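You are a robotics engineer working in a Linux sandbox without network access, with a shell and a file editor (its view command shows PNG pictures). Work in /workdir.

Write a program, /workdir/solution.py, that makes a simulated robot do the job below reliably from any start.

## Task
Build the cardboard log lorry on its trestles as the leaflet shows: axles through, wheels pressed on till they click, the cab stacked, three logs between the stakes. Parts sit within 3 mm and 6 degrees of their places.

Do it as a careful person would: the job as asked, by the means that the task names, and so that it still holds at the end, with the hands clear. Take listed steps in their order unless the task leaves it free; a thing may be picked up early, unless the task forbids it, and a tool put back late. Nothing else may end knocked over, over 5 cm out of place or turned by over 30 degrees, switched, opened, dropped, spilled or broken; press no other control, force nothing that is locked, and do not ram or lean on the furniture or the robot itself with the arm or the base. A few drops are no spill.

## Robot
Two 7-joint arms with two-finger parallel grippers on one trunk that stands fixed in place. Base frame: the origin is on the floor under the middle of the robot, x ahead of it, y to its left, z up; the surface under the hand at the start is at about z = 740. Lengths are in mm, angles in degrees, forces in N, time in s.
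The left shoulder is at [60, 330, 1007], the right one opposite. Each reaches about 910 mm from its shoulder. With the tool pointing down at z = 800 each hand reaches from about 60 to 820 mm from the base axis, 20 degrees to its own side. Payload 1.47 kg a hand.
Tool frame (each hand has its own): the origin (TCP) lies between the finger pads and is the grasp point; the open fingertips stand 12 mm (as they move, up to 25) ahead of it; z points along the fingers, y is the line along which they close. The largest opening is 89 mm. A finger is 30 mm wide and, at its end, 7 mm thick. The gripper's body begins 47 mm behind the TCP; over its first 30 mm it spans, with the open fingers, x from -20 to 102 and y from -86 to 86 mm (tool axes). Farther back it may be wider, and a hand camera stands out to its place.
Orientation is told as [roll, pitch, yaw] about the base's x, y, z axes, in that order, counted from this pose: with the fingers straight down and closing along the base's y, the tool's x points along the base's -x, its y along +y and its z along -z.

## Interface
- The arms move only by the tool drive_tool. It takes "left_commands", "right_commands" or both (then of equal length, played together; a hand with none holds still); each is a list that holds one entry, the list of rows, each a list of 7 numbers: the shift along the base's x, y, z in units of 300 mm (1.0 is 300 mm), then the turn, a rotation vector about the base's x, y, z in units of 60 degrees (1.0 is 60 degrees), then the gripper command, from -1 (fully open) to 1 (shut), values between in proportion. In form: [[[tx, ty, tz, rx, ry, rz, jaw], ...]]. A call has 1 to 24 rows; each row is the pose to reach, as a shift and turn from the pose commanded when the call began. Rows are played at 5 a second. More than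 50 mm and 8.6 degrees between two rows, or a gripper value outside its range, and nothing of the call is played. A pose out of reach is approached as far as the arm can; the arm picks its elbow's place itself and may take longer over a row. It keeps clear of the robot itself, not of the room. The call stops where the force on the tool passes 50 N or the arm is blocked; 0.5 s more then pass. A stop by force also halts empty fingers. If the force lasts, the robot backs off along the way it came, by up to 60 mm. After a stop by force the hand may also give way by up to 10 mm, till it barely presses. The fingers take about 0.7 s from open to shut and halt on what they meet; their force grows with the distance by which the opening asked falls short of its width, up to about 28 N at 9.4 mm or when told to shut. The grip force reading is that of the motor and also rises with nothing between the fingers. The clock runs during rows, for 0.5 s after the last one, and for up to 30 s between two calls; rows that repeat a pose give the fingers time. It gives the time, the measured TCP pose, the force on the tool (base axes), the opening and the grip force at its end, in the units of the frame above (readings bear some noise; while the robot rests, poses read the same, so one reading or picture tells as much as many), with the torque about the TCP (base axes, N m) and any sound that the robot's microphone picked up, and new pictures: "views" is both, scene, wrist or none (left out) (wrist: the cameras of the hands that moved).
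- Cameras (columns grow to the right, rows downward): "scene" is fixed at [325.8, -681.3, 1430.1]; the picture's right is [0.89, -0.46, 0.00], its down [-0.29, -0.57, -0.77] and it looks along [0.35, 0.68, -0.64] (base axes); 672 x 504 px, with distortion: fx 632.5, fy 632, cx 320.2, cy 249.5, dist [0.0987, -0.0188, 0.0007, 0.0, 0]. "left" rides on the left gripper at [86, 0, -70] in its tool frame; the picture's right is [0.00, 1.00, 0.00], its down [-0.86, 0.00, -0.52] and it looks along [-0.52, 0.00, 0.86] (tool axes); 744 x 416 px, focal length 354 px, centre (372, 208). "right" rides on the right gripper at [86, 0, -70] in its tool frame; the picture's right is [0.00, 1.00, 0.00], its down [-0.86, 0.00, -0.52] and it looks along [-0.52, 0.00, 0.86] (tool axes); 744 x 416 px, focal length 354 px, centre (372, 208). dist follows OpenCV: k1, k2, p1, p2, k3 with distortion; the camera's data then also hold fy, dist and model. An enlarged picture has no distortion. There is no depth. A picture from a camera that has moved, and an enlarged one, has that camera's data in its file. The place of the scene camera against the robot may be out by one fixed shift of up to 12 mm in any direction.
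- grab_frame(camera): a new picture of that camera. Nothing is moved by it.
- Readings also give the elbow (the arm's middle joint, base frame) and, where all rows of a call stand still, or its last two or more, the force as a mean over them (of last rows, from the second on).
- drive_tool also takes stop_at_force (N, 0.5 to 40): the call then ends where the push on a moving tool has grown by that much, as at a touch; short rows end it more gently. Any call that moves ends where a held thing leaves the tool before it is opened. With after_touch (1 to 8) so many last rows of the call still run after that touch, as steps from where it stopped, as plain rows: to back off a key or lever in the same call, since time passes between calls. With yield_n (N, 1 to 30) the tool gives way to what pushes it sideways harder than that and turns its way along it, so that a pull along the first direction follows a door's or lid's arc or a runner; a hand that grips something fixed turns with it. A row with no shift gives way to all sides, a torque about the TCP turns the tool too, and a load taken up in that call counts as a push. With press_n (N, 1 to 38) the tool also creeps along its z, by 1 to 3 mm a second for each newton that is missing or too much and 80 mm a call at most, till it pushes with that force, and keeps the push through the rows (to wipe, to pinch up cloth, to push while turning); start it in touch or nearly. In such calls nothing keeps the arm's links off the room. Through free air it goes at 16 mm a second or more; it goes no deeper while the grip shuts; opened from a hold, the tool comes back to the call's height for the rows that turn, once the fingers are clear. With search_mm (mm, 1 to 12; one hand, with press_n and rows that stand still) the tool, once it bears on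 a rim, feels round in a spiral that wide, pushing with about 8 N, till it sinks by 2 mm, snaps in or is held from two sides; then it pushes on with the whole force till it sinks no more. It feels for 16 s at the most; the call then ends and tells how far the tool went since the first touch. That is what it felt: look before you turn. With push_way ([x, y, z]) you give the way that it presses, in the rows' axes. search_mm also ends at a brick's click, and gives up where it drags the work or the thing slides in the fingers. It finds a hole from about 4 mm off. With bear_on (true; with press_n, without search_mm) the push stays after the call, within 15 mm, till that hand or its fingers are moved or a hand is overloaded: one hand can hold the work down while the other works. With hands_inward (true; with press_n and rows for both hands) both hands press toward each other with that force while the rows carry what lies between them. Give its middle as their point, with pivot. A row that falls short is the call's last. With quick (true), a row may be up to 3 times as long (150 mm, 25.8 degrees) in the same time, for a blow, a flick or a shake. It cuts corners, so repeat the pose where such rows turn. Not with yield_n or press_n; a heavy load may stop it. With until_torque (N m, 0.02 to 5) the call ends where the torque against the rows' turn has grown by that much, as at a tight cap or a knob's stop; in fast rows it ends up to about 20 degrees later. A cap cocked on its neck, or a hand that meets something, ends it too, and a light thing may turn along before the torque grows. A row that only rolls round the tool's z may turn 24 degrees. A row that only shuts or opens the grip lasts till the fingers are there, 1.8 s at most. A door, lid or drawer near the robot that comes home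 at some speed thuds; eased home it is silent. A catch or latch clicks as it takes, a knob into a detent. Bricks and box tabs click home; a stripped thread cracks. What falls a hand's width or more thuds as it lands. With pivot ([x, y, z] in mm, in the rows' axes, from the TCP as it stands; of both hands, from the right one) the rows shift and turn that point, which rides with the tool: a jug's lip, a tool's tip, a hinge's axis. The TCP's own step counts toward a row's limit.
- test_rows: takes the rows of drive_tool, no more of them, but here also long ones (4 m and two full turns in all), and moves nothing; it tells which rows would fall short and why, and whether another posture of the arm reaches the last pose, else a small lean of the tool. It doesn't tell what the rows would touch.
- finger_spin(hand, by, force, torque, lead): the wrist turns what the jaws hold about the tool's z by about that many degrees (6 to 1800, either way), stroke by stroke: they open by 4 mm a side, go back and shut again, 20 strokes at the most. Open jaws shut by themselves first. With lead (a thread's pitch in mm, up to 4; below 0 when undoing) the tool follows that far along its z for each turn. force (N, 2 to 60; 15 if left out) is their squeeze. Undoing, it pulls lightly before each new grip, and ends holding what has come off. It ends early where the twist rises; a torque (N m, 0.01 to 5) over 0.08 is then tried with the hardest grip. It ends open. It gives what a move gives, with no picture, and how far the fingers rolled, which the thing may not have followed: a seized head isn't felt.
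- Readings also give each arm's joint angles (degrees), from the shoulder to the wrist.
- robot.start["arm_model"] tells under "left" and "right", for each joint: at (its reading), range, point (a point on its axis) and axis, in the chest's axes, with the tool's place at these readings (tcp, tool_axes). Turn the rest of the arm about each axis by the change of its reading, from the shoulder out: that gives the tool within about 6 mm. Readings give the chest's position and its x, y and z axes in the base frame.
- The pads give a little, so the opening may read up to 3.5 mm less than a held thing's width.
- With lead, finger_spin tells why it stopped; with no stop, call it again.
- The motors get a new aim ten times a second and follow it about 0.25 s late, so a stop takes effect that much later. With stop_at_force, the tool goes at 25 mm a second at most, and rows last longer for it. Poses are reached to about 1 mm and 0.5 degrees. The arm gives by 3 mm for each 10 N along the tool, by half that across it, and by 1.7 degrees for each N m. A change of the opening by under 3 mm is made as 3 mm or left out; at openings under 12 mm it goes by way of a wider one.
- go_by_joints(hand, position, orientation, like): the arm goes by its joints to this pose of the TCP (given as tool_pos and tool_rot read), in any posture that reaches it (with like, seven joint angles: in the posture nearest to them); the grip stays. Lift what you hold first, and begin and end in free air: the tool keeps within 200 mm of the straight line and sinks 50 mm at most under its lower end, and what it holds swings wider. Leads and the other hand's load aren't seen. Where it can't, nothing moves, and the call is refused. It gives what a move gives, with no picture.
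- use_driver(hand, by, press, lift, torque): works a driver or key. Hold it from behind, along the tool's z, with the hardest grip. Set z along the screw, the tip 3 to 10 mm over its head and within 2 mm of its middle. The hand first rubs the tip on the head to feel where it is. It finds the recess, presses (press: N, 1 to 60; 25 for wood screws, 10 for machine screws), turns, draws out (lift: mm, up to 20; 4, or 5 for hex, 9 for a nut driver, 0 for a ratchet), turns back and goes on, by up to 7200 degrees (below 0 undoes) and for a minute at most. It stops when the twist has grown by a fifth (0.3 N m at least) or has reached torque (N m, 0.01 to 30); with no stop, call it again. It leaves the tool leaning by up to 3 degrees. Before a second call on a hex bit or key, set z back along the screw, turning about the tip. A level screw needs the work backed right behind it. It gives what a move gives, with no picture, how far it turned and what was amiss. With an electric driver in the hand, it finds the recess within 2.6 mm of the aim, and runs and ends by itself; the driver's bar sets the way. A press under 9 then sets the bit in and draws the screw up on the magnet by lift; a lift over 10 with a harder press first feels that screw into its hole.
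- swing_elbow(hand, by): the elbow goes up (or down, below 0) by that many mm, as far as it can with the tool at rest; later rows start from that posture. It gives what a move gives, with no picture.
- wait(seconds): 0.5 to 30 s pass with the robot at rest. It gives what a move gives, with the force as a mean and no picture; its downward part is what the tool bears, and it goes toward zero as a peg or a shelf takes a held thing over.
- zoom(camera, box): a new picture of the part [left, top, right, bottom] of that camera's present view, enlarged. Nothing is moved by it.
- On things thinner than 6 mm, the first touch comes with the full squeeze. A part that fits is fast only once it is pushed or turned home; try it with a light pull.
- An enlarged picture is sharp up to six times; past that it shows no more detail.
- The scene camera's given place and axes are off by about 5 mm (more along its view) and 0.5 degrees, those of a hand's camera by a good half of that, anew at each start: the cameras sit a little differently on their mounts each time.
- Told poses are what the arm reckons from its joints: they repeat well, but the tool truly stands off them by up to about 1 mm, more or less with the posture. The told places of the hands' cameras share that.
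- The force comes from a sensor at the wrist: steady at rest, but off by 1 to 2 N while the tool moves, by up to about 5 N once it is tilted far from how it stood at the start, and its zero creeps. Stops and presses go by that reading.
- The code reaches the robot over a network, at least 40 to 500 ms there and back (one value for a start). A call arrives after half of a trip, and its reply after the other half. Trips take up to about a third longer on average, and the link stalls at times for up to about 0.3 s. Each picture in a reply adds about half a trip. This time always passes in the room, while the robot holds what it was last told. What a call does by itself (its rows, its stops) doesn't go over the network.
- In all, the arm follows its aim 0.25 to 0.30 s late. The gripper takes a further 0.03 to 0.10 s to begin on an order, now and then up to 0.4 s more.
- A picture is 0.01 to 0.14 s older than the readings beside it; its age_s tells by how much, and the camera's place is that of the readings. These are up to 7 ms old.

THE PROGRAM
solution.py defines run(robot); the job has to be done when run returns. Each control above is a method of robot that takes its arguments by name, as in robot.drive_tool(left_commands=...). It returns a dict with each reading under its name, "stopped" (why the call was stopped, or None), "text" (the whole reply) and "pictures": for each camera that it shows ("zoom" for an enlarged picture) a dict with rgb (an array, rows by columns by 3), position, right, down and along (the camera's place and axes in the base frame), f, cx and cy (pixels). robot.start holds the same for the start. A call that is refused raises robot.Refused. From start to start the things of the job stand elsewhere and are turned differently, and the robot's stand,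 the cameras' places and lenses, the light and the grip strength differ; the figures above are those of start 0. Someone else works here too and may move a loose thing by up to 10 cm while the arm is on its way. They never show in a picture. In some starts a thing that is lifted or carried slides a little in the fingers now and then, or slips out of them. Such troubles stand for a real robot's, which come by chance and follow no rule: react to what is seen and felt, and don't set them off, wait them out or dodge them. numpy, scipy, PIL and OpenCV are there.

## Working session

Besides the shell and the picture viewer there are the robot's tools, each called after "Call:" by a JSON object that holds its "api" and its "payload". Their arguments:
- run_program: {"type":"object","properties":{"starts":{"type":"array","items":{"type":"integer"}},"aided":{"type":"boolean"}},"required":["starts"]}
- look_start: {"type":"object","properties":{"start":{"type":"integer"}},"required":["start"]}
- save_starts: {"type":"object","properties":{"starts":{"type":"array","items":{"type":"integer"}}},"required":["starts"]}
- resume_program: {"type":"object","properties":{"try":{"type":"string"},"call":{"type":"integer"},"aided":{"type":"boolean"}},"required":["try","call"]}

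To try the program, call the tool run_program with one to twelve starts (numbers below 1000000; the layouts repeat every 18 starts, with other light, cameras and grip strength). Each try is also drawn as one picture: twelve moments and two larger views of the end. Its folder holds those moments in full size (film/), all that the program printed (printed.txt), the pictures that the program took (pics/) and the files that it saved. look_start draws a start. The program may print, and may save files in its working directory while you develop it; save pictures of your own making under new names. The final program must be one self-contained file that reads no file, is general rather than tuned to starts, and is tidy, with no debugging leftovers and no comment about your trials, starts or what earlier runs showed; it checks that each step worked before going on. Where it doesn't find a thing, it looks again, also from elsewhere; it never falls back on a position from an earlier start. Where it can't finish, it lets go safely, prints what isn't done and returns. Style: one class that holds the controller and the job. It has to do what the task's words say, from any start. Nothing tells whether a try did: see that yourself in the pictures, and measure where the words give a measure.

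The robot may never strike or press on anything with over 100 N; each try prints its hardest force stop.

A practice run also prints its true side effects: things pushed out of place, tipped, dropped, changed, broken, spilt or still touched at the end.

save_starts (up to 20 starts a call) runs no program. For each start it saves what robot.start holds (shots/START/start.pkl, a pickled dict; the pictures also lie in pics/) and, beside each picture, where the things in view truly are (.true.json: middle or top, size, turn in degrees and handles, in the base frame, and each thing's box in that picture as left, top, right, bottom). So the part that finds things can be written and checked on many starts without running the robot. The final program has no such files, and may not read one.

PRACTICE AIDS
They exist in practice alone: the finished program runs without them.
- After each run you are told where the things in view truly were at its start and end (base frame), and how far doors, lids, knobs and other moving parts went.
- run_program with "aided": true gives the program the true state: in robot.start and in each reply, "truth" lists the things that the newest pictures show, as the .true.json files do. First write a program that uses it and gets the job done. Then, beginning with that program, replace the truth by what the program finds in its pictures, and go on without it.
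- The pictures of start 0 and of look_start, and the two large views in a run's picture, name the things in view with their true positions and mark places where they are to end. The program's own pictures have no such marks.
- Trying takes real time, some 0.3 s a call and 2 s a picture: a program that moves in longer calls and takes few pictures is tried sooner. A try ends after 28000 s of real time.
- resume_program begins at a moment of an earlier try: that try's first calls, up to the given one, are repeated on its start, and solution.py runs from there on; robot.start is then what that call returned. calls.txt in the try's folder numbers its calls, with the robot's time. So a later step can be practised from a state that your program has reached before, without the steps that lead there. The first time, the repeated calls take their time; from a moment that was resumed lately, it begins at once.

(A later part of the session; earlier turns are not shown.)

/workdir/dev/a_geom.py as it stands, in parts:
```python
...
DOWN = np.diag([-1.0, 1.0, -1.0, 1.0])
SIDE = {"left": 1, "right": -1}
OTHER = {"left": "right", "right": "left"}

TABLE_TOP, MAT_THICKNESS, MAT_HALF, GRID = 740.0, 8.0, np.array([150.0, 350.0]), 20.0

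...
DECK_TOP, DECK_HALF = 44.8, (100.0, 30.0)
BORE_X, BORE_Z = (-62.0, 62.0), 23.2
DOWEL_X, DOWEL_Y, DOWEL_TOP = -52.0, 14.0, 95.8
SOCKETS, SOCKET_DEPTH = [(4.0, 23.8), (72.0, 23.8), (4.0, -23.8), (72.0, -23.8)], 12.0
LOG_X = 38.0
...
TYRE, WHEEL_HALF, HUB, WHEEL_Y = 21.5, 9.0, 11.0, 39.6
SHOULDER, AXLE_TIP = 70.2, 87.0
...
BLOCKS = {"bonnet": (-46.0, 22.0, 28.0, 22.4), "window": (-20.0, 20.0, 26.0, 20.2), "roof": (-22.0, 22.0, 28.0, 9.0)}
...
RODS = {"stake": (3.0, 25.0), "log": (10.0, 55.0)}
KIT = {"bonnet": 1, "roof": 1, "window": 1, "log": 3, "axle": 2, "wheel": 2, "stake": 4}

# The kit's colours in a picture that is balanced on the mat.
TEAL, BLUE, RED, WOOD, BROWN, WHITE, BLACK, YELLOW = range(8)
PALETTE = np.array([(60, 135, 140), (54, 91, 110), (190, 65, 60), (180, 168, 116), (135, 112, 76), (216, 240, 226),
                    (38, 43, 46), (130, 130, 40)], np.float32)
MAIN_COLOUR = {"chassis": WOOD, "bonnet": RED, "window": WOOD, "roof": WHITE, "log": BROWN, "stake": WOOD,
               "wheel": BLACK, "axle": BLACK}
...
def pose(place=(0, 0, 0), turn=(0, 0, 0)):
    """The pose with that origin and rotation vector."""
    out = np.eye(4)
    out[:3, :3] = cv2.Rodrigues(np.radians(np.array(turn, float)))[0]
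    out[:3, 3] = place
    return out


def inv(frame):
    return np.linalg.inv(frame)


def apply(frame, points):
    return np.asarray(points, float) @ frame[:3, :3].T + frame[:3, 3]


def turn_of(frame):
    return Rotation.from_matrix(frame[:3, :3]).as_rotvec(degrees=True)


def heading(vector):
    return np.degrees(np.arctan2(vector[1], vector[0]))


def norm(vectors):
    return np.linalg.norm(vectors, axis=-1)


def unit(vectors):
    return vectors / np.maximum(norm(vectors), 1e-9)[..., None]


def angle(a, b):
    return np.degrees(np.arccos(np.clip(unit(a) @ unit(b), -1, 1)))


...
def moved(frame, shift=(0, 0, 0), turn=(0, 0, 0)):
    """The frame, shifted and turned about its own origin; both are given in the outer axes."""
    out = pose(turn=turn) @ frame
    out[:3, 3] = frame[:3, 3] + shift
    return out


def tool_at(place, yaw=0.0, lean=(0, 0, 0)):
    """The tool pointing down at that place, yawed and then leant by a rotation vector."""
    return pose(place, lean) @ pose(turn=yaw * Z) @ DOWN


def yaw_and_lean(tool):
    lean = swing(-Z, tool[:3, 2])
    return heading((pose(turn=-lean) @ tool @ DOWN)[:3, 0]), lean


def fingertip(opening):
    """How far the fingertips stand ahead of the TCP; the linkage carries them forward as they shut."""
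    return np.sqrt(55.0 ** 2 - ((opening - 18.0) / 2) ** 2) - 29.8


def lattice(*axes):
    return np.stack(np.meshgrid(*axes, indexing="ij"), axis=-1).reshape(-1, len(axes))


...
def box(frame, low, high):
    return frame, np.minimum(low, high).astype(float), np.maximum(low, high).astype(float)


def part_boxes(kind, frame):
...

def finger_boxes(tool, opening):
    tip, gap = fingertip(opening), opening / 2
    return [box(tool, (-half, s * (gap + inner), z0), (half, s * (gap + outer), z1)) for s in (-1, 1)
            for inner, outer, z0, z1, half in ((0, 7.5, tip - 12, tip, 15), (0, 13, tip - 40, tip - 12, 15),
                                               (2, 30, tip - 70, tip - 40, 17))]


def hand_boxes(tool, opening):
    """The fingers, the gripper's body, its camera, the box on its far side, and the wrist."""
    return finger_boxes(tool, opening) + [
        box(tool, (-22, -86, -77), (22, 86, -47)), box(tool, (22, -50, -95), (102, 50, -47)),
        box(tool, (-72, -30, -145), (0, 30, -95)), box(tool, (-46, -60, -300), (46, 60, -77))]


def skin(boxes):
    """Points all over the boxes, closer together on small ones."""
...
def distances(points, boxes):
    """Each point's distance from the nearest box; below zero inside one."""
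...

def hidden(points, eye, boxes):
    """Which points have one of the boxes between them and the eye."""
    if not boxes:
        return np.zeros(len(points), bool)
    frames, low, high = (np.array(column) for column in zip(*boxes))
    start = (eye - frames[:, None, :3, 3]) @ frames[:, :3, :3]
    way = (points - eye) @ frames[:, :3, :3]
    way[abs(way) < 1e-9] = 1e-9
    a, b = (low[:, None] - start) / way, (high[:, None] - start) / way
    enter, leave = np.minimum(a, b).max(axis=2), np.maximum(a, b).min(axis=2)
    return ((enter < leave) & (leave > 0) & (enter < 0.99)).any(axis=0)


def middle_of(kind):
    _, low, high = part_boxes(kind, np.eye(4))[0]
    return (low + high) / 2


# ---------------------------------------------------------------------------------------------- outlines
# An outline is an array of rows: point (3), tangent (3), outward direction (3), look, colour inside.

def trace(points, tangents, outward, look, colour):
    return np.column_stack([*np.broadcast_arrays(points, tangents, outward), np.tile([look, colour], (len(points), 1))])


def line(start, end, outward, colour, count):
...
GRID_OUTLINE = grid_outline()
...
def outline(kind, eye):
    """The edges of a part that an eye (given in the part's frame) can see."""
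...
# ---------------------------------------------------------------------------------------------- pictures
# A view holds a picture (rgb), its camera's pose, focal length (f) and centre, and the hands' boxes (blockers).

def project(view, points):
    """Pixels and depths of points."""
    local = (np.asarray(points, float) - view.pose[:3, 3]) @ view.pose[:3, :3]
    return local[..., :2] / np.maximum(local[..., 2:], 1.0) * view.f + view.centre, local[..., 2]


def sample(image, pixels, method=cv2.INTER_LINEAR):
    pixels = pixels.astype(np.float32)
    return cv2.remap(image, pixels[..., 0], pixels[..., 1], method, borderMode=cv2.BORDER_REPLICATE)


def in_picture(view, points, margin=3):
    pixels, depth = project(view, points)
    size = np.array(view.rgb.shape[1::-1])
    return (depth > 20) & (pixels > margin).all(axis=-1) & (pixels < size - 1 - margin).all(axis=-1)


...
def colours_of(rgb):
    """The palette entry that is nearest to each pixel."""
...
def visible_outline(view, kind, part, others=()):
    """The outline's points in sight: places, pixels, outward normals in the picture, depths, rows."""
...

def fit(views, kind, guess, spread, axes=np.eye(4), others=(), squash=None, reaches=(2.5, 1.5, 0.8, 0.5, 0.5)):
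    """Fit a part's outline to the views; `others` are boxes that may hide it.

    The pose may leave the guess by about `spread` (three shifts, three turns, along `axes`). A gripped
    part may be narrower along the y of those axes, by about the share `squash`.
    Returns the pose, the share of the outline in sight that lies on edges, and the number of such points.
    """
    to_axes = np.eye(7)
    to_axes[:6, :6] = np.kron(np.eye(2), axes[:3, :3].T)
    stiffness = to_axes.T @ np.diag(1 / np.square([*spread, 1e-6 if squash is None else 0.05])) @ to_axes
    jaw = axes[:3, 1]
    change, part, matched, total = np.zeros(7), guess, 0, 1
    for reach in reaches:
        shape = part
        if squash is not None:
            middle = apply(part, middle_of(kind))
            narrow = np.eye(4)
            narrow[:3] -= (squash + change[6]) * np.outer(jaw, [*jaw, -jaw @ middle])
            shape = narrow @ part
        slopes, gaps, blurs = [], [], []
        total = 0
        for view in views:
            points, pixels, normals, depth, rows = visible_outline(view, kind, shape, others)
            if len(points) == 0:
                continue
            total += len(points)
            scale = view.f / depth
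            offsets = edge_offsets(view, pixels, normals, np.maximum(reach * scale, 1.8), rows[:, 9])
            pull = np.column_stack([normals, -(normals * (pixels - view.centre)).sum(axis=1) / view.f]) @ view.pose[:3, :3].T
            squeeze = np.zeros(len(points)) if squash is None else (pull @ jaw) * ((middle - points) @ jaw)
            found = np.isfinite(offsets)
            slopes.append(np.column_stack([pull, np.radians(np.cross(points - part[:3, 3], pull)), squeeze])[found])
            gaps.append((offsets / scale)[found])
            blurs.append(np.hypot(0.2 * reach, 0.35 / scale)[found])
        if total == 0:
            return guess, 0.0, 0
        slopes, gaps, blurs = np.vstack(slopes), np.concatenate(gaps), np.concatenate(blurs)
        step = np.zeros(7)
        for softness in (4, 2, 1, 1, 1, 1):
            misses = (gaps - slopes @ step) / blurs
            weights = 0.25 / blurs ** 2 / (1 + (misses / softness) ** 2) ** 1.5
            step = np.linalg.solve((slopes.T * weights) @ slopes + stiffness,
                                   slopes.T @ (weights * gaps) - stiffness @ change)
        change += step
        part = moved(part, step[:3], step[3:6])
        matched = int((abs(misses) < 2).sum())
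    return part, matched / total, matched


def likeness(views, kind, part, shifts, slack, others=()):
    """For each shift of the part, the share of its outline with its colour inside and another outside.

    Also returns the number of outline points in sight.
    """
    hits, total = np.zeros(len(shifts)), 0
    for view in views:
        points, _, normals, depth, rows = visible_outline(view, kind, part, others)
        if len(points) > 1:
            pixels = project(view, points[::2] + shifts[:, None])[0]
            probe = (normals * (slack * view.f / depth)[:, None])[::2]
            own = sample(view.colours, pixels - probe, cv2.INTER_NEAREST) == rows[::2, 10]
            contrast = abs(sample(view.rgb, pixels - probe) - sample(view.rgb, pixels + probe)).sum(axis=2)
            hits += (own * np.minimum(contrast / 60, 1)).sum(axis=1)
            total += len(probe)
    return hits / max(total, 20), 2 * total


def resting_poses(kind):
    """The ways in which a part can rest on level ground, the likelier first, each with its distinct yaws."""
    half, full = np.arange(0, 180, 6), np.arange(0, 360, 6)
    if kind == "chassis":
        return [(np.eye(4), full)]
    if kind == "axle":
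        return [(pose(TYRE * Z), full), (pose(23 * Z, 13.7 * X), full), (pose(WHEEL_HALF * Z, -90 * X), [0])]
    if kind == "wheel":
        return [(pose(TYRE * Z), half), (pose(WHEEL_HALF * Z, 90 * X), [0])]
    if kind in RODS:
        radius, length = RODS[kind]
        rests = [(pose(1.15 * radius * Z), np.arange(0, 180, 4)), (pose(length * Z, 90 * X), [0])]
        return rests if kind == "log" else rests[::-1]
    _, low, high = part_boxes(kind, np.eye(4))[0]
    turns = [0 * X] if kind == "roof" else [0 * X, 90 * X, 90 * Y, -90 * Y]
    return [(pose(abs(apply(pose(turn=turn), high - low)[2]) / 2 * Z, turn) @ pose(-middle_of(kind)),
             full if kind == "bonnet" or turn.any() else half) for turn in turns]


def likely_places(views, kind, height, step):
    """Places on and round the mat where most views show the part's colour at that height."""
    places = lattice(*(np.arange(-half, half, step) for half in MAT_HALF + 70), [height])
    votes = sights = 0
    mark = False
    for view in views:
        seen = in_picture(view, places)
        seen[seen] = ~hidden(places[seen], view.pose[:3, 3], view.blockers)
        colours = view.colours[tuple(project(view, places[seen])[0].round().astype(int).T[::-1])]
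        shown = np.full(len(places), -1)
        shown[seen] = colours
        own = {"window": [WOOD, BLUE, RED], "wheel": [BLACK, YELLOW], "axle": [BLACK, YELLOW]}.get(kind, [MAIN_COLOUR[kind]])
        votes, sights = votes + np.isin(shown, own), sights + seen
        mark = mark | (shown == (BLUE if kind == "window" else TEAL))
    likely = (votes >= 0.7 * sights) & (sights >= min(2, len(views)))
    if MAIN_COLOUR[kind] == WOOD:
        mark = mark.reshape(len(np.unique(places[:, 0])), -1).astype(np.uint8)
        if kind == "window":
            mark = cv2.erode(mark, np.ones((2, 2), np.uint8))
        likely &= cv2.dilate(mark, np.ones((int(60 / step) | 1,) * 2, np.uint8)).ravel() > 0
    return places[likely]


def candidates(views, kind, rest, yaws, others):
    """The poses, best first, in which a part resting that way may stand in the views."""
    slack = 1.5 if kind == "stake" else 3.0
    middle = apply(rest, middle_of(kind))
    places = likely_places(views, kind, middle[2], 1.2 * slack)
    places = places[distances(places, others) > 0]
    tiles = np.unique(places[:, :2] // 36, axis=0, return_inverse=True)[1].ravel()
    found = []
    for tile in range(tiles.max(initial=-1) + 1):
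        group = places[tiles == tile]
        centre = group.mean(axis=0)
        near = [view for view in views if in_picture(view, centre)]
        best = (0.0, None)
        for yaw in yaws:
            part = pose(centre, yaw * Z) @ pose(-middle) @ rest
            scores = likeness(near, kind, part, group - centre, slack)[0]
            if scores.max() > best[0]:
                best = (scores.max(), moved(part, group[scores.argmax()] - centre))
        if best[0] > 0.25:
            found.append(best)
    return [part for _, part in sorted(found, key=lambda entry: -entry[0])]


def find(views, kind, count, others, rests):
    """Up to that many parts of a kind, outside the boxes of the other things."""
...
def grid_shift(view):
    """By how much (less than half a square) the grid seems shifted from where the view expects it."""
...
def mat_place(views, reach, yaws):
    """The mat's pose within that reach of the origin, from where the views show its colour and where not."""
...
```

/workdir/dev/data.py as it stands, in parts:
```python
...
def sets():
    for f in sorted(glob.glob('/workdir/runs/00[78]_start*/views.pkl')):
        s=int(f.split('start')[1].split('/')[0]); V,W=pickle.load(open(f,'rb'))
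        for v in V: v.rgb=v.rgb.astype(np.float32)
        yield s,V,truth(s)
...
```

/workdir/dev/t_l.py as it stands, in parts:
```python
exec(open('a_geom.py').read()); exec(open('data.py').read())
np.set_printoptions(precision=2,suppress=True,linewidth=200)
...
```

View /tmp/c.png

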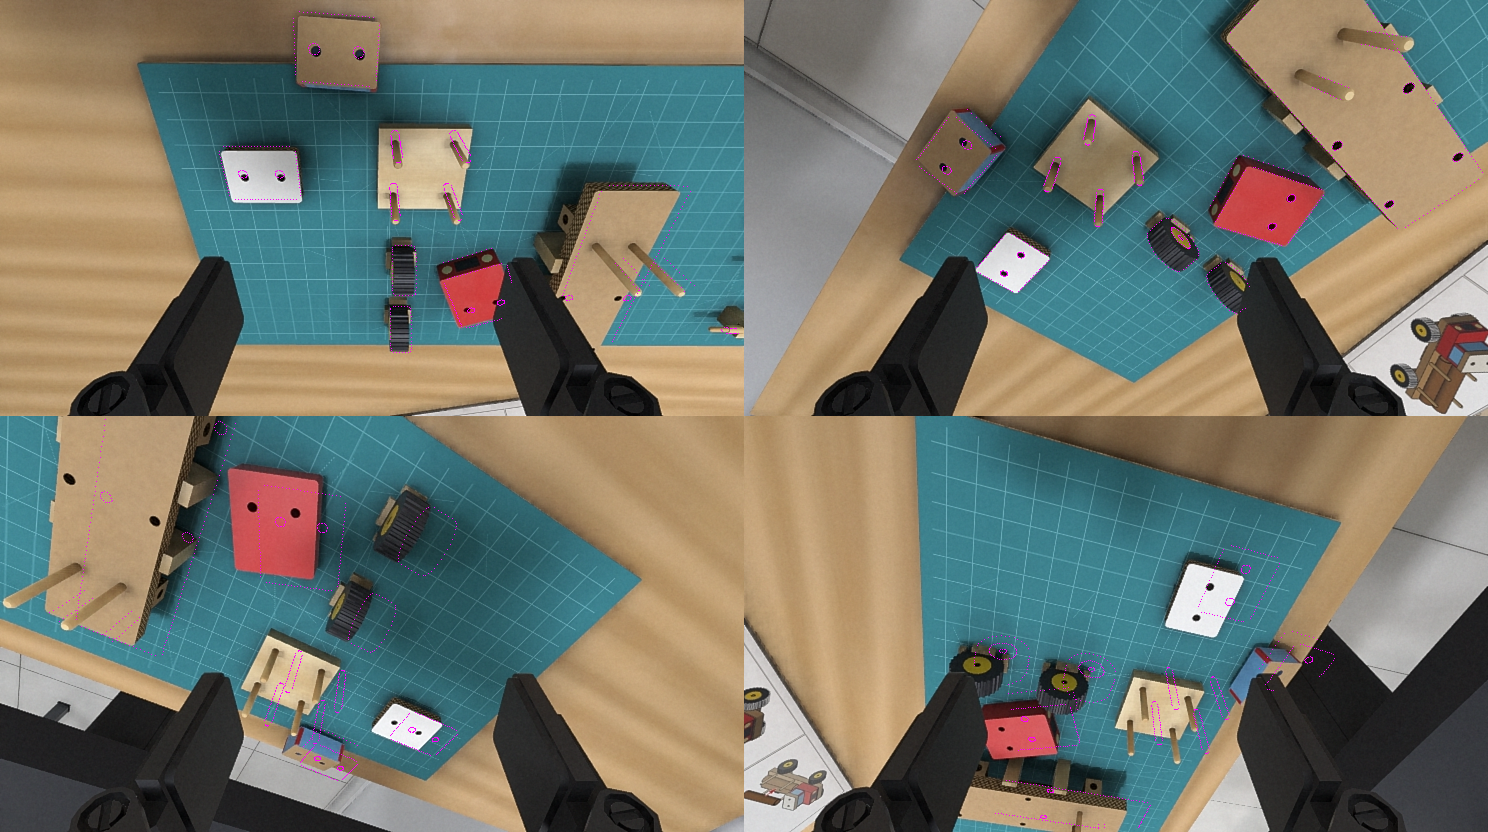

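```bash
cd /workdir/dev; python3 - <<'E'
s=open('a_geom.py').read()
s=s.replace('''    return (depth > 20) & (pixels > margin).all(axis=-1) & (pixels < size - 1 - margin).all(axis=-1)
''','''    inside = (pixels > margin).all(axis=-1) & (pixels < size - 1 - margin).all(axis=-1)
    return inside & (depth > 20) & (norm(points - view.pose[:3, 3]) < view.range)
''')
s=s.replace("# A view holds a picture (rgb), its camera's pose, focal length (f) and centre, and the hands' boxes (blockers).",
"# A view holds a picture (rgb, colours), its camera's pose, focal length (f) and centre, the distance up to\n# which it is used (range), and the boxes of the hands (blockers).")
s+='''

def locate(view, doubt):
    """Correct the view's pose on the grid. With much doubt (mm), work outward from the nearest lines."""
    points = GRID_OUTLINE[in_picture(view, GRID_OUTLINE[:, :3]), :3]
    if len(points) < 200:
        return False
    guess = view.pose
    for stage, share in enumerate((0.12, 0.3, 0.6, 1.0) if doubt > 2 else (1.0,)):
        view.range = np.quantile(norm(points - guess[:3, 3]), share) + 1
        if stage == 0 and doubt > 2:
            view.pose = pose(-grid_shift(view)) @ view.pose
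        near = pose(points[norm(points - guess[:3, 3]) < view.range].mean(axis=0))
        found, _, count = fit([view], "mat", np.eye(4), doubt * np.array([1, 1, 0.8, 0.1, 0.1, 0.25]), near,
                              reaches=(4, 2.5, 1.2, 0.6, 0.6))
        view.pose = inv(found) @ view.pose
    view.range = np.inf
    if doubt > 6:
        view.pose = pose(-GRID * np.round(mat_place([view], 24, [0])[0][:3, 3] / GRID)) @ view.pose
    if count < 150:
        view.pose = guess
    return count >= 150
'''
s=s.replace('''    The pose may leave the guess by about `spread` (three shifts, three turns, along `axes`). A gripped
    part may be narrower along the y of those axes, by about the share `squash`.''','''    The pose may leave the guess by about `spread`: three shifts along `axes` and three turns about them.
    A gripped part may be narrower along the y of those axes, by about the share `squash`.''')
s=s.replace('''def fit(views, kind, guess, spread, axes=np.eye(4), others=(), squash=None, reaches=(2.5, 1.5, 0.8, 0.5, 0.5)):''','''def fit(views, kind, guess, spread, axes=None, others=(), squash=None, reaches=(2.5, 1.5, 0.8, 0.5, 0.5)):''')
s=s.replace('''    to_axes = np.eye(7)
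    to_axes[:6, :6] = np.kron(np.eye(2), axes[:3, :3].T)
''','''    axes = pose(guess[:3, 3]) if axes is None else axes
    to_axes = np.eye(7)
    to_axes[:6, :6] = np.kron(np.eye(2), axes[:3, :3].T)
    to_axes[:3, 3:6] = axes[:3, :3].T @ np.radians(np.cross(np.eye(3), axes[:3, 3] - guess[:3, 3])).T
''')
open('a_geom.py','w').write(s)
s=open('data.py').read()
s=s.replace("v.rgb=v.rgb.astype(np.float32)","v.rgb=v.rgb.astype(np.float32); v.range=np.inf")
open('data.py','w').write(s)
E
cat > t_loc.py <<'E'
exec(open('a_geom.py').read()); exec(open('data.py').read())
import copy,time
np.set_printoptions(precision=2,suppress=True,linewidth=200)
rng=np.random.default_rng(0); t=time.time(); N=0
for s,V,T in sets():
    out=[]
    for i,v in enumerate(V):
        if s==2 and i>=4 and i!=5: continue
        for k in range(4 if i%4==0 else 1):
            w=copy.copy(v); big=i%4==0
            w.pose=pose(turn=(0,0,rng.uniform(-2.5,2.5) if big else 0))@moved(v.pose,rng.uniform(-1,1,3)*([14,14,7] if big else [6,6,5]),rng.normal(0,.3,3))
            locate(w,8 if big else 4); N+=1
            out.append(norm((w.pose-v.pose)[:3,3]))
    print(s,np.array(out))
print((time.time()-t)/N)
E
python3 t_loc.py
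```

```text
0 [0.05 0.02 0.01 0.06 0.   0.01 0.   0.   0.11 0.   0.1  0.   0.   0.01]
5 [0.07 0.   0.05 0.05 0.   0.   0.01 0.01 0.01 0.01 0.04 0.01 0.   0.  ]
13 [0.02 0.09 0.02 0.11 0.   0.   0.   0.01 0.01 0.01 0.04 0.01 0.   0.  ]
15 [0.13 0.04 0.01 0.01 0.   0.   0.01 0.08 0.02 0.08 0.03 0.   0.   0.01]
16 [0.02 0.02 0.02 0.02 0.   0.   0.01 0.05 0.02 0.02 0.05 0.01 0.01 0.01]
2 [0.03 0.05 0.05 0.05 0.   0.   0.01 0.01]
6 [0.   0.04 0.   0.   0.   0.   0.02 0.03 0.03 0.01 0.01 0.   0.   0.01]
8 [0.04 0.04 0.04 0.04 0.   0.01 0.   0.14 0.02 0.01 0.02 0.02 0.01 0.  ]
0.3484189622807053
```

```bash
cd /workdir/dev; python3 - <<'E'
s=open('a_geom.py').read()
s=s.replace('''TEAL, BLUE, RED, WOOD, BROWN, WHITE, BLACK, YELLOW = range(8)
PALETTE = np.array([(60, 135, 140), (54, 91, 110), (190, 65, 60), (180, 168, 116), (135, 112, 76), (216, 240, 226),
                    (38, 43, 46), (130, 130, 40)], np.float32)
''','''TEAL, SHADE, BLUE, RED, WOOD, BROWN, WHITE, BLACK, YELLOW = range(9)
PALETTE = np.array([(60, 135, 140), (28, 60, 66), (54, 91, 110), (190, 65, 60), (180, 168, 116), (135, 112, 76),
                    (216, 240, 226), (38, 43, 46), (130, 130, 40)], np.float32)
''')
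s=s.replace('''            own = sample(view.colours, pixels - probe, cv2.INTER_NEAREST) == rows[::2, 10]
''','''            inside, wanted = sample(view.colours, pixels - probe, cv2.INTER_NEAREST), rows[::2, 10]
            own = (inside == wanted) | (np.isin(inside, (WOOD, BROWN)) & np.isin(wanted, (WOOD, BROWN)))
''')
a=s.index('def likely_places'); b=s.index('def candidates')
s=s[:a]+'''def likely_places(views, kind, height, step):
    """Places on and round the mat where most views show the part's colours at that height."""
    xs, ys = (np.arange(-half, half, step) for half in MAT_HALF + (-20 if kind == "chassis" else 70))
    places = lattice(xs, ys, [height])
    own = {WOOD: [WOOD, BROWN], BLACK: [BLACK, YELLOW]}.get(MAIN_COLOUR[kind], [MAIN_COLOUR[kind]])
    votes = sights = blue = teal = 0
    for view in views:
        seen = in_picture(view, places)
        seen[seen] = ~hidden(places[seen], view.pose[:3, 3], view.blockers)
        shown = np.full(len(places), -1)
        shown[seen] = view.colours[tuple(project(view, places[seen])[0].round().astype(int).T[::-1])]
        votes = votes + np.isin(shown, own + [BLUE, RED] * (kind == "window"))
        sights, blue, teal = sights + seen, blue + (shown == BLUE), teal + (shown == TEAL)

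    def around(values, width):
        return cv2.blur(values.reshape(len(xs), len(ys)).astype(np.float32), (int(width / step) | 1,) * 2).ravel()

    _, low, high = part_boxes(kind, np.eye(4))[0]
    likely = around((votes >= 0.6 * sights) & (sights >= 2), 0.6 * (high - low)[:2].min()) > 0.75
    if kind == "window":
        likely &= around(around(blue > 0, 10) > 0.8, 70) > 1e-4
    elif MAIN_COLOUR[kind] in (WOOD, BROWN):
        likely &= around(teal > 0, 120) > 0.02
    return places[likely]


'''+s[b:]
open('a_geom.py','w').write(s)
E
python3 t_find.py 0 5 6 15 16 13 8
```

```text
0:
  chassis 1/1 16.5s e0.1 L0.94
  bonnet 1/1 2.6s e0.7 L0.87 tilt 0.1/0 yaw 98/98
  roof 1/1 5.7s e0.5 L1.00 tilt 1.1/0 yaw 0/0
  window 1/1 1.1s e0.1 L0.98 tilt 0.6/0 yaw 57/237
  log 3/3 3.1s e0.1 L0.91 e0.1 L0.88 e0.2 L0.85
  axle 2/2 5.7s e0.3 L0.87 e0.3 L0.85
  wheel 2/2 1.6s e0.4 L0.79 e0.4 L0.76
  stake 4/4 2.3s e0.3 L0.84 e0.1 L0.83 e0.3 L0.82 e0.3 L0.80
5:
  chassis 1/1 17.2s e0.1 L0.94
  bonnet 1/1 2.4s e0.1 L0.96 tilt 0.1/0 yaw -42/-42
  roof 1/1 7.2s e0.3 L1.00 tilt 0.5/0 yaw 0/0
  window 1/1 1.4s e0.4 L0.92 tilt 0.2/0 yaw 131/131
  log 3/3 2.1s e0.2 L0.98 e0.2 L0.97 e0.1 L0.93
  axle 2/2 5.9s e0.4 L0.92 e0.4 L0.91
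  wheel 2/2 1.7s e0.3 L0.82 e0.3 L0.80
  stake 4/4 2.2s e0.2 L0.86 e0.1 L0.85 e0.1 L0.85 e0.1 L0.82
13:
  chassis 1/1 16.9s e0.1 L0.96
  bonnet 1/1 1.9s e1.2 L0.93 tilt 0.2/0 yaw -16/-16
  roof 1/1 7.4s e0.6 L1.00 tilt 1.1/0 yaw -0/0
  window 1/1 1.7s e0.3 L0.79 tilt 0.4/0 yaw 22/22
  log 3/3 2.2s e0.1 L0.93 e0.1 L0.88 e0.1 L0.87
  axle 2/2 7.6s e0.4 L0.87 e0.4 L0.87
  wheel 2/2 2.2s e0.2 L0.79 e0.4 L0.78
  stake 4/4 1.9s e0.2 L0.85 e0.2 L0.84 e0.2 L0.83 e0.3 L0.78
15:
  chassis 1/1 21.5s e0.1 L0.93
  bonnet 1/1 2.7s e1.5 L0.95 tilt 0.2/0 yaw -127/232
  roof 1/1 4.0s e0.9 L1.00 tilt 0.8/0 yaw -0/0
  window 1/1 1.0s e0.5 L0.93 tilt 13.1/13 yaw 77/76
  log 3/3 3.3s e0.1 L0.89 e0.1 L0.89 e0.1 L0.88
  axle 2/2 4.6s e0.3 L0.86 e0.4 L0.86
  wheel 2/2 1.7s e2.4 L0.78 e0.3 L0.72
  stake 4/4 2.4s e2.9 L1.00 e3.2 L1.00 e2.6 L0.95 e3.5 L0.87
16:
  chassis 1/1 16.1s e0.1 L0.94
  bonnet 1/1 2.6s e0.5 L0.97 tilt 9.4/9 yaw -146/214
  roof 1/1 7.1s e0.6 L1.00 tilt 1.1/0 yaw 0/0
  window 1/1 1.1s e0.4 L0.90 tilt 0.4/0 yaw 96/96
  log 3/3 2.6s e0.1 L0.91 e0.1 L0.89 e0.2 L0.88
  axle 2/2 5.8s e0.3 L0.88 e0.3 L0.86
  wheel 2/2 1.4s e0.3 L0.74 e0.3 L0.73
  stake 4/4 2.0s e0.5 L0.85 e0.2 L0.83 e0.1 L0.82 e0.3 L0.82
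6:
  chassis 1/1 17.0s e0.1 L0.94
  bonnet 1/1 2.2s e0.6 L0.98 tilt 11.1/11 yaw 7/7
  roof 1/1 4.5s e0.7 L1.00 tilt 1.1/0 yaw -0/0
  window 1/1 0.9s e0.1 L0.96 tilt 0.7/0 yaw 51/51
  log 3/3 2.3s e0.2 L0.92 e0.1 L0.89 e0.2 L0.86
  axle 2/2 5.4s e0.4 L0.87 e0.3 L0.85
  wheel 2/2 1.7s e0.5 L0.75 e0.2 L0.73
  stake 4/4 1.8s e0.4 L0.86 e0.2 L0.84 e0.2 L0.84 e0.3 L0.83
8:
  chassis 1/1 15.5s e0.1 L0.93
  bonnet 1/1 2.2s e0.7 L0.87 tilt 0.2/0 yaw 19/19
  roof 1/1 4.0s e0.6 L1.00 tilt 1.1/0 yaw -0/0
  window 1/1 1.4s e0.3 L0.92 tilt 0.4/0 yaw 172/172
  log 3/3 2.0s e0.2 L0.86 e0.1 L0.84 e0.2 L0.81
  axle 2/2 5.1s e0.2 L0.85 e0.3 L0.85
  wheel 2/2 1.5s e0.4 L0.79 e0.2 L0.77
  stake 4/4 2.1s e0.2 L0.84 e0.2 L0.84 e0.3 L0.83 e0.3 L0.81
```

```bash
cd /workdir/dev; ls; wc -l a_geom.py b_ctrl.py; python3 -c "exec(open('a_geom.py').read()); print('ok', len(GRID_OUTLINE))"; ls ../runs
```

```text
a_geom.py
b_ctrl.py
data.py
dbg.py
e1.py
e2.py
e3.py
e4.py
e5.py
e6.py
lib0.py
meas.py
mont.py
old_a_geom.py
t_col.py
t_find.py
t_grid.py
t_l.py
t_loc.py
vis0.py
  601 a_geom.py
  133 b_ctrl.py
  734 total
ok 4712
002_start0
003_start4
004_start4
005_start4
006_start5
007_start0
007_start5
008_start13
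008_start15
008_start16
008_start2
008_start6
008_start8
009_start5
```

```bash
cd /workdir/dev; cp b_ctrl.py old_b_ctrl.py; cat > b_kit.py <<'E'


# ---------------------------------------------------------------------------------------------- the kit

def leaflet_steps():
    """The parts' seats in the leaflet's order, in the chassis' frame.

    A part comes in from the side `way`, meets the lorry `mouth` mm before its seat, and is let go
    the first of `shorts` before its seat that leaves the fingers room.
    """
    def seat(name, kind, place, way, mouth, shorts, turn=(0, 0, 0)):
        return SimpleNamespace(name=name, kind=kind, pose=pose(place, turn), way=way, mouth=mouth, shorts=shorts, part=None)

    ends = list(zip(("front", "rear"), BORE_X))
    seats = [seat(end + " axle", "axle", (x, WHEEL_Y, BORE_Z), Y, AXLE_TIP + DECK_HALF[1] - WHEEL_Y, (10, 14, 20))
             for end, x in ends]
    seats += [seat(end + " wheel", "wheel", (x, -WHEEL_Y, BORE_Z), -Y, AXLE_TIP - SHOULDER, (6, 8)) for end, x in ends]
    level = DECK_TOP
    for kind, (_, _, _, height) in BLOCKS.items():
        seats.append(seat(kind, kind, (DOWEL_X, 0, level), Z, DOWEL_TOP - level, (0.5, 2, 4)))
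        level += height
    seats += [seat(f"stake {k + 1}", "stake", (x, y, DECK_TOP - SOCKET_DEPTH + RODS["stake"][1]), Z, SOCKET_DEPTH,
                   (1.5, 3), 90 * X) for k, (x, y) in enumerate(SOCKETS)]
    stake_tops = DECK_TOP - SOCKET_DEPTH + 2 * RODS["stake"][1]
    for k, (y, rise) in enumerate(((-10.3, 10.0), (10.3, 10.0), (0.0, 27.1))):
        seats.append(seat(f"log {k + 1}", "log", (LOG_X, y, DECK_TOP + rise), Z, stake_tops + 10 - DECK_TOP - rise,
                          (0.5, 2, 4, 6, 9, 13), 90 * Z))
    return seats


def holder_boxes(kind, frame):
    """The chocks, cradles and stands that keep a part as it is laid out."""
    ground = pose(frame[:3, 3] * [1, 1, 0], heading(level(kind, frame)[:3, 0]) * Z)
    if kind == "stake":
        return [box(ground, (-13, -13, 0), (13, 13, 12.5))]
    if kind == "log":
        return [box(ground, (-16, s * 30, 0), (16, s * 44, 14)) for s in (-1, 1)]
    if kind == "roof":
        return [box(ground, (-20, -26, 0), (20, 26, 8))]
    if kind in BLOCKS:
        return []
    chocks = [box(ground, (-23, -13, 0), (23, 13, 6))]
    return chocks + [box(ground, (-11, -59, 0), (11, -48, 27))] * (kind == "axle")


def level(kind, frame):
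    """A round part's pose, rolled about its axis till its x is level."""
    if kind in BLOCKS:
        return frame
    axis = frame[:3, 1]
    side = unit(np.cross(axis, Z if abs(axis[2]) < 0.95 else Y))
    out = frame.copy()
    out[:3, :3] = np.column_stack([side, axis, np.cross(side, axis)])
    return out


def symmetries(kind):
    """The turns that leave a part looking the same."""
    flips = [np.eye(4)] + [pose(turn=180 * Z)] * (kind not in ("bonnet", "axle"))
    return [flip @ pose(turn=roll * Y) for flip in flips for roll in ([0] if kind in BLOCKS else range(0, 360, 10))]


def grasps(kind):
    """The ways to hold a part: the tool's pose in the part's frame, the width held, and a cost."""
    def hold(point, yaw, lean, width, across=0.0, cost=0.0):
        """The fingers' end edge passes through the point, `across` from its middle toward the camera."""
        return tool_at(point, yaw, -lean * X) @ pose((-across, 0, -fingertip(width))), width, cost

    if kind in BLOCKS:
        front, rear, half, height = BLOCKS[kind]
        point = ((front + rear) / 2, 0, max(height - 11, 2.5))
        return [hold(point, yaw, 0, rear - front if yaw % 180 else 2 * half, across, abs(across) / 4)
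                for yaw in (0, 90, 180, 270) for across in (0, -8, 8)]
    if kind == "log":
        return [hold(-4 * Z, 90, 0, 20)]
    if kind == "stake":
        return [hold(11 * Y, 90, 90, 6)] + [hold((0, 17, -1.8), yaw, lean, 6, across, 8)
                                            for yaw, across in ((90, -15), (270, 15)) for lean in (30, 45)]
    return [hold((0, -9, 7.5), 90, 45, 2 * TYRE, 15), hold((0, -7.5, 8), 90, 60, 2 * TYRE, 15, 6)]


def pusher(hub, way):
    """The shut tool with its fingers' edge on a hub (a pose), pushing from the side `way` (+y or -y of it)."""
    return hub @ tool_at(way * WHEEL_HALF, 90 * way[1], -35 * way[1] * X) @ pose((-15, 0, -fingertip(0)))


def offset(kind, part, goal):
    """How far (mm, degrees) a part is from the goal."""
    if kind in BLOCKS:
        turn = min(norm(turn_of(inv(goal) @ part @ same)) for same in symmetries(kind))
    else:
        turn = min(angle(part[:3, :3] @ same[:3, 1], goal[:3, 1]) for same in symmetries(kind))
    return norm(part[:3, 3] - goal[:3, 3]), turn
E
cat > c_ctrl.py <<'E'


class LorryBuilder:
    """The controller of both arms, and the job."""

    def __init__(self, robot):
        self.robot = robot
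        self.reply = robot.start
        self.aim = {hand: self.told(hand) for hand in SIDE}           # commanded tool poses, base frame
        self.gap = dict.fromkeys(SIDE, WIDE_OPEN)                     # commanded openings
        self.load = dict.fromkeys(SIDE)                               # what each hand holds, and how
        self.mount, self.world = {}, {}                               # camera on the tool; mat in the base frame
        self.chassis, self.parts, self.holders = None, [], []
        self.seats = leaflet_steps()

    # ------------------------------------------------------------------------------------------ readings

    def told(self, hand):
        """The tool's pose in the base frame, as the arm tells it."""
        frame = pose(self.reply[hand + "_tool_pos"])
        frame[:3, :3] = Rotation.from_euler("xyz", self.reply[hand + "_tool_rot"], degrees=True).as_matrix()
        return frame @ DOWN

    def tool(self, hand):
        return inv(self.world[hand]) @ self.told(hand)

    def aimed(self, hand):
        return inv(self.world[hand]) @ self.aim[hand]

    def opening(self, hand):
        return self.reply[hand + "_grip_width"]

    def force(self, hand):
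        return np.array(self.reply[hand + "_contact_force"]) @ self.world[hand][:3, :3]

    def holds(self, hand):
        """Whether the fingers still bear on their load."""
        load = self.load[hand]
        return self.reply[hand + "_grasp_force"] > 0.4 * load.force and self.opening(hand) > load.opening - 2.5

    # ------------------------------------------------------------------------------------------ room

    def things(self, *without):
        """The boxes of the chassis and of all parts at rest."""
        known = [part for part in [self.chassis] + self.parts if part is not None and part.state != "held"]
        return [solid for part in known if all(part is not other for other in without)
                for solid in part_boxes(part.kind, part.pose)]

    def obstacles(self, *without):
        return self.things(*without) + self.holders + SURROUNDINGS

    def hand_and_load(self, hand, tool):
        load = self.load[hand]
        carried = part_boxes(load.part.kind, tool @ inv(load.grasp)) if load else []
        return hand_boxes(tool, max(self.opening(hand), self.gap[hand])) + carried

    def loose(self, *kinds):
        return [part for part in self.parts if part.state == "loose" and part.kind in kinds]

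    # ------------------------------------------------------------------------------------------ moving

    def wrist(self, hand, tool):
        """For a tool pose: the last joint's angle from its end stop, and how far the arm is stretched."""
        tool = self.world[hand] @ tool
        arm = apply(tool, -WRIST[0] * Z) - SHOULDERS[hand]
        along = arm @ tool[:3, 2]
        stretch = np.hypot(norm(arm - along * tool[:3, 2]) - WRIST[1], along)
        return SIDE[hand] * (yaw_and_lean(tool)[0] - heading(arm)) % 360, stretch

    def reaches(self, hand, tool):
        twist, stretch = self.wrist(hand, tool)
        return 15 < twist < 345 and 210 < stretch < 630 and angle(tool[:3, 2], -Z) < 66

    def drive(self, paths, **options):
        """Play a path of tool poses for each hand named. Tells whether the call ran to its end."""
        commands = {}
        for hand, path in paths.items():
            start, jaw = self.aim[hand], float(np.clip(1 - 2 * self.gap[hand] / WIDE_OPEN, -1, 1))
            rows = [self.world[hand] @ row for row in path]
            commands[hand + "_commands"] = [[[*map(float, (row[:3, 3] - start[:3, 3]) / 300),
                                              *map(float, turn_of(row @ inv(start)) / 60), jaw] for row in rows]]
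        self.reply = self.robot.drive_tool(**commands, **options)
        for hand, path in paths.items():
            self.aim[hand] = self.told(hand) if self.reply["stopped"] else self.world[hand] @ path[-1]
        return not self.reply["stopped"]

    def path(self, hand, stops, pace=40.0):
        """Rows from the commanded pose through the stops; the wrist turns the way that its joint allows."""
        rows = [self.aimed(hand)]
        twist = self.wrist(hand, rows[0])[0]
        twist += 360 * np.round((self.reply[hand + "_joint angles"][6] + 180 - twist) / 360)
        for end in stops:
            start = rows[-1]
            (yaw, lean), (end_yaw, end_lean) = yaw_and_lean(start), yaw_and_lean(end)
            turn, way = (end_yaw - yaw + 180) % 360 - 180, (end - start)[:3, 3]
            if abs(turn) > 5 or norm(way[:2]) > 60:
                end_twist = self.wrist(hand, end)[0]
                turn += 360 * np.round((SIDE[hand] * (end_twist - twist) - turn) / 360)
                twist = end_twist
            count = int(np.ceil(max(norm(way) / pace, np.hypot(turn, norm(end_lean - lean)) / 7.5, 1)))
            rows += [tool_at(start[:3, 3] + way * k, yaw + turn * k, lean + (end_lean - lean) * k)
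                     for k in np.arange(1, count + 1) / count]
        return rows[1:]

    def move(self, hand, *stops, pace=40.0, **options):
        rows = self.path(hand, stops, pace)
        return all(self.drive({hand: rows[k:k + 24]}, **options) for k in range(0, len(rows), 24))

    def lag(self, hand):
        return (self.aimed(hand) - self.tool(hand))[:3, 3]

    def steer(self, hand, goal, **options):
        """Move to the goal, allowing for how far the arm stands off its aim."""
        return self.move(hand, moved(goal, self.lag(hand)), **options)

    def back_off(self, hand, *shifts, pace=12.0):
        """Move by these shifts, one after the other."""
        return self.move(hand, *(moved(self.aimed(hand), by) for by in np.cumsum(shifts, axis=0)), pace=pace)

    def grip(self, hand, opening):
        self.gap[hand] = opening
        self.drive({hand: [self.aimed(hand)]})

    def route(self, hand, goal):
        """The stops of a clear way to the goal: straight, or else up, over and down."""
        start = self.aimed(hand)
        cloud, boxes = skin(self.hand_and_load(hand, np.eye(4))), self.obstacles()

        def clear(rows):
            return all(gaps(apply(row, cloud), boxes).min() > 14 for row in rows)

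        if clear([start] + self.path(hand, [goal], 15)):
            return [goal]
        for height in np.arange(max(start[2, 3], goal[2, 3]), 330, 20):
            stops = [moved(end, (height - end[2, 3]) * Z) for end in (start, goal)]
            if clear([row for row in self.path(hand, stops, 15) if row[2, 3] > height - 0.1]):
                return stops + [goal]
        return [moved(end, (330 - end[2, 3]) * Z) for end in (start, goal)] + [goal]

    def travel(self, hand, goal, then=()):
        """Go through free air to the goal; the other hand makes way for that and for the poses `then`."""
        for _ in range(3):
            stops = self.route(hand, goal)
            cloud = skin(self.hand_and_load(hand, np.eye(4)))
            other = self.hand_and_load(OTHER[hand], self.tool(OTHER[hand]))
            if any(gaps(apply(row, cloud), other).min() < 25 for row in self.path(hand, stops) + list(then)):
                self.park(OTHER[hand])
            self.move(hand, *stops)
            if norm(self.lag(hand)) > 1.6 or norm(turn_of(self.aim[hand] @ inv(self.told(hand)))) > 1:
                self.aim[hand] = self.told(hand)
            if self.load[hand] and not self.holds(hand):
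                return False
            miss = inv(goal) @ self.tool(hand)
            if norm(miss[:3, 3]) < 3 and norm(turn_of(miss)) < 2:
                return True
        return False

    def park(self, hand):
        self.move(hand, *self.route(hand, tool_at((-90, SIDE[hand] * 310, 200), SIDE[hand] * 80)))
        self.aim[hand] = self.told(hand)

    # ------------------------------------------------------------------------------------------ looking

    @staticmethod
    def told_camera(picture):
        frame = pose(picture["position"])
        frame[:3, :3] = Rotation.from_matrix(np.array([picture[k] for k in ("right", "down", "along")]).T).as_matrix()
        return frame

    @staticmethod
    def view_of(picture, camera, blockers=()):
        return SimpleNamespace(rgb=picture["rgb"].astype(np.float32), pose=camera, f=picture["f"], range=np.inf,
                               centre=np.array([picture["cx"], picture["cy"]]), blockers=list(blockers))

    def blockers(self, hand):
        return (finger_boxes(self.tool(hand), self.opening(hand), 1.0)
                + hand_boxes(self.tool(OTHER[hand]), self.opening(OTHER[hand]), 1.0))

    def look(self, hand, doubt=1.5):
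        """A picture from the hand, located on the grid; this also corrects where the arm reckons the mat."""
        picture = self.robot.grab_frame(camera=hand)["pictures"][hand]
        view = self.view_of(picture, self.tool(hand) @ self.mount[hand], self.blockers(hand) + self.things())
        view.hand, view.colours = hand, colours_of(view.rgb)
        if locate(view, doubt):
            self.world[hand] = self.told(hand) @ self.mount[hand] @ inv(view.pose)
        view.blockers = self.blockers(hand)
        return view

    def zoom(self, view, part, margin=6.0):
        """An enlarged picture of the part, from where the view was taken."""
        _, pixels, _, depth, _ = visible_outline(view, part.kind, part.pose)
        if len(pixels) == 0:
            return view
        size = np.array(view.rgb.shape[1::-1], float)
        low, high = pixels.min(axis=0), pixels.max(axis=0)
        share = max(((high - low + 2 * margin * view.f / depth.mean()) / size).max(), 1 / 6)
        if share > 0.6:
            return view
        half = size / 2 * share
        middle = np.clip((low + high) / 2, half, size - half)
        reply = self.robot.zoom(camera=view.hand, box=[float(v) for v in (*(middle - half), *(middle + half))])
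        return self.view_of(reply["pictures"]["zoom"], view.pose, view.blockers)

    def find_mat(self):
        """Place the mat roughly from the first pictures; with too little of it in them, look from higher up."""
        guess = pose((560, 0, TABLE_TOP + MAT_THICKNESS))
        self.world = dict.fromkeys(SIDE, guess)
        pictures = list(self.robot.start["pictures"].values())
        for hand in SIDE:
            self.mount[hand] = inv(self.told(hand)) @ self.told_camera(self.robot.start["pictures"][hand])
        for attempt in range(3):
            views = [self.view_of(picture, inv(guess) @ self.told_camera(picture)) for picture in pictures]
            place, score = mat_place(views, 240, np.arange(-45, 45.1, 1.5))
            if score > 0.6:
                self.world = dict.fromkeys(SIDE, guess @ place)
                return
            for hand in SIDE:
                self.move(hand, tool_at((-200 + 80 * attempt, SIDE[hand] * 250, 400), SIDE[hand] * 15))
                pictures.append(self.robot.grab_frame(camera=hand)["pictures"][hand])
        raise RuntimeError("the mat was not found")

    @staticmethod
    def round_about(hand, centre, yaws):
        """Tool poses from which the camera looks at the place from several sides."""
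        return [tool_at((*centre[:2], 185), SIDE[hand] * yaw) @ pose(95 * X) for yaw in yaws]

    def calibrate(self, hand):
        """Look over the hand's half of the mat, and find from that how its camera truly sits on it."""
        told_mount, samples, views = self.mount[hand], [], []
        for tool, doubt in zip(self.round_about(hand, (-10, SIDE[hand] * 190), (15, 65, 160, 255)), (8, 4, 3, 3)):
            self.travel(hand, tool)
            views.append(self.look(hand, doubt))
            samples.append((self.told(hand), views[-1].pose))
            world = self.world[hand]

            def misfit(x):
                mat, mount = moved(world, x[:3], x[3:6]), moved(told_mount, x[6:9], x[9:])
                errors = [inv(told) @ mat @ camera @ inv(mount) for told, camera in samples]
                return np.concatenate([np.r_[error[:3, 3] / 0.4, turn_of(error) / 0.08] for error in errors]
                                      + [x[6:9] / 4, x[9:] / 0.4, [(mat[2, 3] - TABLE_TOP - MAT_THICKNESS) / 0.8]])

            x = least_squares(misfit, np.zeros(12)).x
            self.mount[hand] = moved(told_mount, x[6:9], x[9:])
            self.world[hand] = self.told(hand) @ self.mount[hand] @ inv(views[-1].pose)
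        return views

    # ------------------------------------------------------------------------------------------ finding parts

    def take_stock(self, views):
        """Forget the loose parts that are no longer where they were, and find those that are missing."""
        for part in self.loose(*KIT):
            score, points = likeness(views, part.kind, part.pose, np.zeros((1, 3)), 1.5, self.things(part))
            if points > 60 and score[0] < 0.55:
                self.forget(part)
        for kind, number in KIT.items():
            missing = number - sum(part.kind == kind for part in self.parts)
            if missing:
                found = find(views, kind, missing, self.things(), resting_poses(kind))
                self.parts += [SimpleNamespace(kind=kind, pose=frame, state="loose") for frame in found]

    def forget(self, part):
        self.parts = [other for other in self.parts if other is not part]

    def search(self, kind, near):
        """Look for a missing part from all sides: round the place given, then over both halves of the mat."""
        side = np.sign(near[1]) or 1.0
        for centre in (np.clip(near[:2], (-60, -250), (40, 250)), (-10, side * 200), (-10, -side * 200), (0, 0)):
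            hand = "left" if centre[1] > 0 else "right"
            self.gap[hand] = WIDE_OPEN
            self.park(OTHER[hand])
            views = []
            for tool in self.round_about(hand, centre, (35, 110, 185, 260)):
                self.travel(hand, tool)
                views.append(self.look(hand))
            self.take_stock(views)
            if sum(part.kind == kind for part in self.parts) == KIT[kind]:
                return

    def survey(self):
        self.find_mat()
        self.park("right")
        views = self.calibrate("left")
        self.park("left")
        views += self.calibrate("right")
        found = find(views, "chassis", 1, [], resting_poses("chassis"))
        if not found:
            raise RuntimeError("the chassis was not found")
        self.chassis = SimpleNamespace(kind="chassis", pose=found[0], state="fitted")
        self.take_stock(views)
        self.holders = [solid for part in self.parts for solid in holder_boxes(part.kind, part.pose)]

    def refit(self, views, part, spread, enlarge=True):
        """Fit a part at rest to the views. Tells whether it is there."""
        others = self.things(part)
        close = [self.zoom(view, part) for view in views] if enlarge else views
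        found, share, count = fit(close, part.kind, part.pose, spread, others=others, reaches=(3, 2, 1.2, 0.7, 0.5))
        if share < 0.5 or count < 15:
            return False
        part.pose = found
        return True

    def refit_chassis(self, views):
        """Follow the chassis, which has some play on its trestles, with all that sits on it."""
        before = self.chassis.pose
        self.refit(views, self.chassis, (1, 1, 0.3, 0.3, 0.5, 0.7), enlarge=False)
        for part in self.parts:
            if part.state == "fitted":
                part.pose = self.chassis.pose @ inv(before) @ part.pose

    def vantage(self, hand, part, poses):
        """A tool pose from which this hand sees the part in the other, clear of that one at all its poses."""
        holder, target = OTHER[hand], apply(part.pose, middle_of(part.kind) - 45 * Y * (part.kind == "axle"))
        taken = [solid for tool in poses for solid in hand_boxes(tool, self.opening(holder))]
        cloud, things, obstacles = skin(hand_boxes(np.eye(4), WIDE_OPEN)), self.things(), self.obstacles()
        across = np.eye(3) - np.outer(part.pose[:3, 1], part.pose[:3, 1]) * (part.kind in ("axle", *RODS))
        first = unit(across @ (apply(poses[0], self.mount[holder][:3, 3]) - target))
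        best = (-np.inf, None)
        for yaw, slope, distance in lattice(np.arange(0, 360, 15), (28, 40, 52), (250, 330)):
            ahead = apply(pose(turn=yaw * Z), X)
            eye = target + distance * (np.sin(np.radians(slope)) * Z - np.cos(np.radians(slope)) * ahead)
            tool = tool_at(eye, yaw, (52 - slope) * np.cross(ahead, Z)) @ pose(-self.mount[hand][:3, 3])
            if SIDE[hand] * (eye - target)[1] < 60 or not self.reaches(hand, tool):
                continue
            points = apply(part.pose, outline(part.kind, apply(inv(part.pose), eye))[:, :3])
            score = (1 - hidden(points, eye, taken[:len(taken) // len(poses)] + things).mean()
                     ) * norm(np.cross(first, unit(across @ (eye - target))))
            score -= norm((tool - self.tool(hand))[:3, 3]) / 2000 + distance / 2000
            if score > best[0] and min(gaps(apply(tool, cloud), taken).min() - 45, gaps(apply(tool, cloud), obstacles).min() - 25) > 0:
                best = (score, tool)
        return best[1]

    def measure(self, hand, observed):
        """Find how the load truly sits in the fingers, with the other hand's camera too if it is `observed`."""
        load = self.load[hand]
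        part, views = load.part, [self.look(each) for each in (hand, OTHER[hand])[:1 + observed]]
        tool, things = self.tool(hand), self.things()
        slides = lattice(np.arange(-20, 21, 2.0), [0], np.arange(-20, 21, 2.0))
        best = (-1.0, None)
        for turn in range(-36, 37, 4):
            guess = tool @ pose(fingertip(load.opening) * Z, turn * Y) @ pose(-fingertip(load.opening) * Z) @ inv(load.grasp)
            scores = likeness(views, part.kind, guess, slides @ tool[:3, :3].T, 1.5 if part.kind == "stake" else 2.5, things)[0]
            scores -= 0.002 * (norm(slides) + abs(turn))
            if scores.max() > best[0]:
                best = (scores.max(), moved(guess, tool[:3, :3] @ slides[scores.argmax()]))
        part.pose = best[1]
        close = [self.zoom(view, part) for view in views]
        squash = 0.08 if part.kind in ("wheel", "axle") else 0.0
        part.pose, share, count = fit(close, part.kind, part.pose, (3, 1, 3, 1, 4, 1), tool, things, squash,
                                      reaches=(3, 2, 1.2, 0.7, 0.5, 0.4))
        load.grasp = inv(part.pose) @ tool
        self.refit_chassis(views)
        return views if share > 0.5 and count > 20 else None
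E
cat > d_job.py <<'E'

    # ------------------------------------------------------------------------------------------ planning

    def stance(self, hand, part, frame, grasp, opening, way, near):
        """The cheapest way to have the part at that pose in this grasp: cost, the tool's pose, its least gap.

        Loose cab blocks in the way count for less than other things, since they can be set aside.
        """
        movable = [other for other in self.loose("bonnet", "window") if other is not part]
        fixed = self.obstacles(part, *movable)
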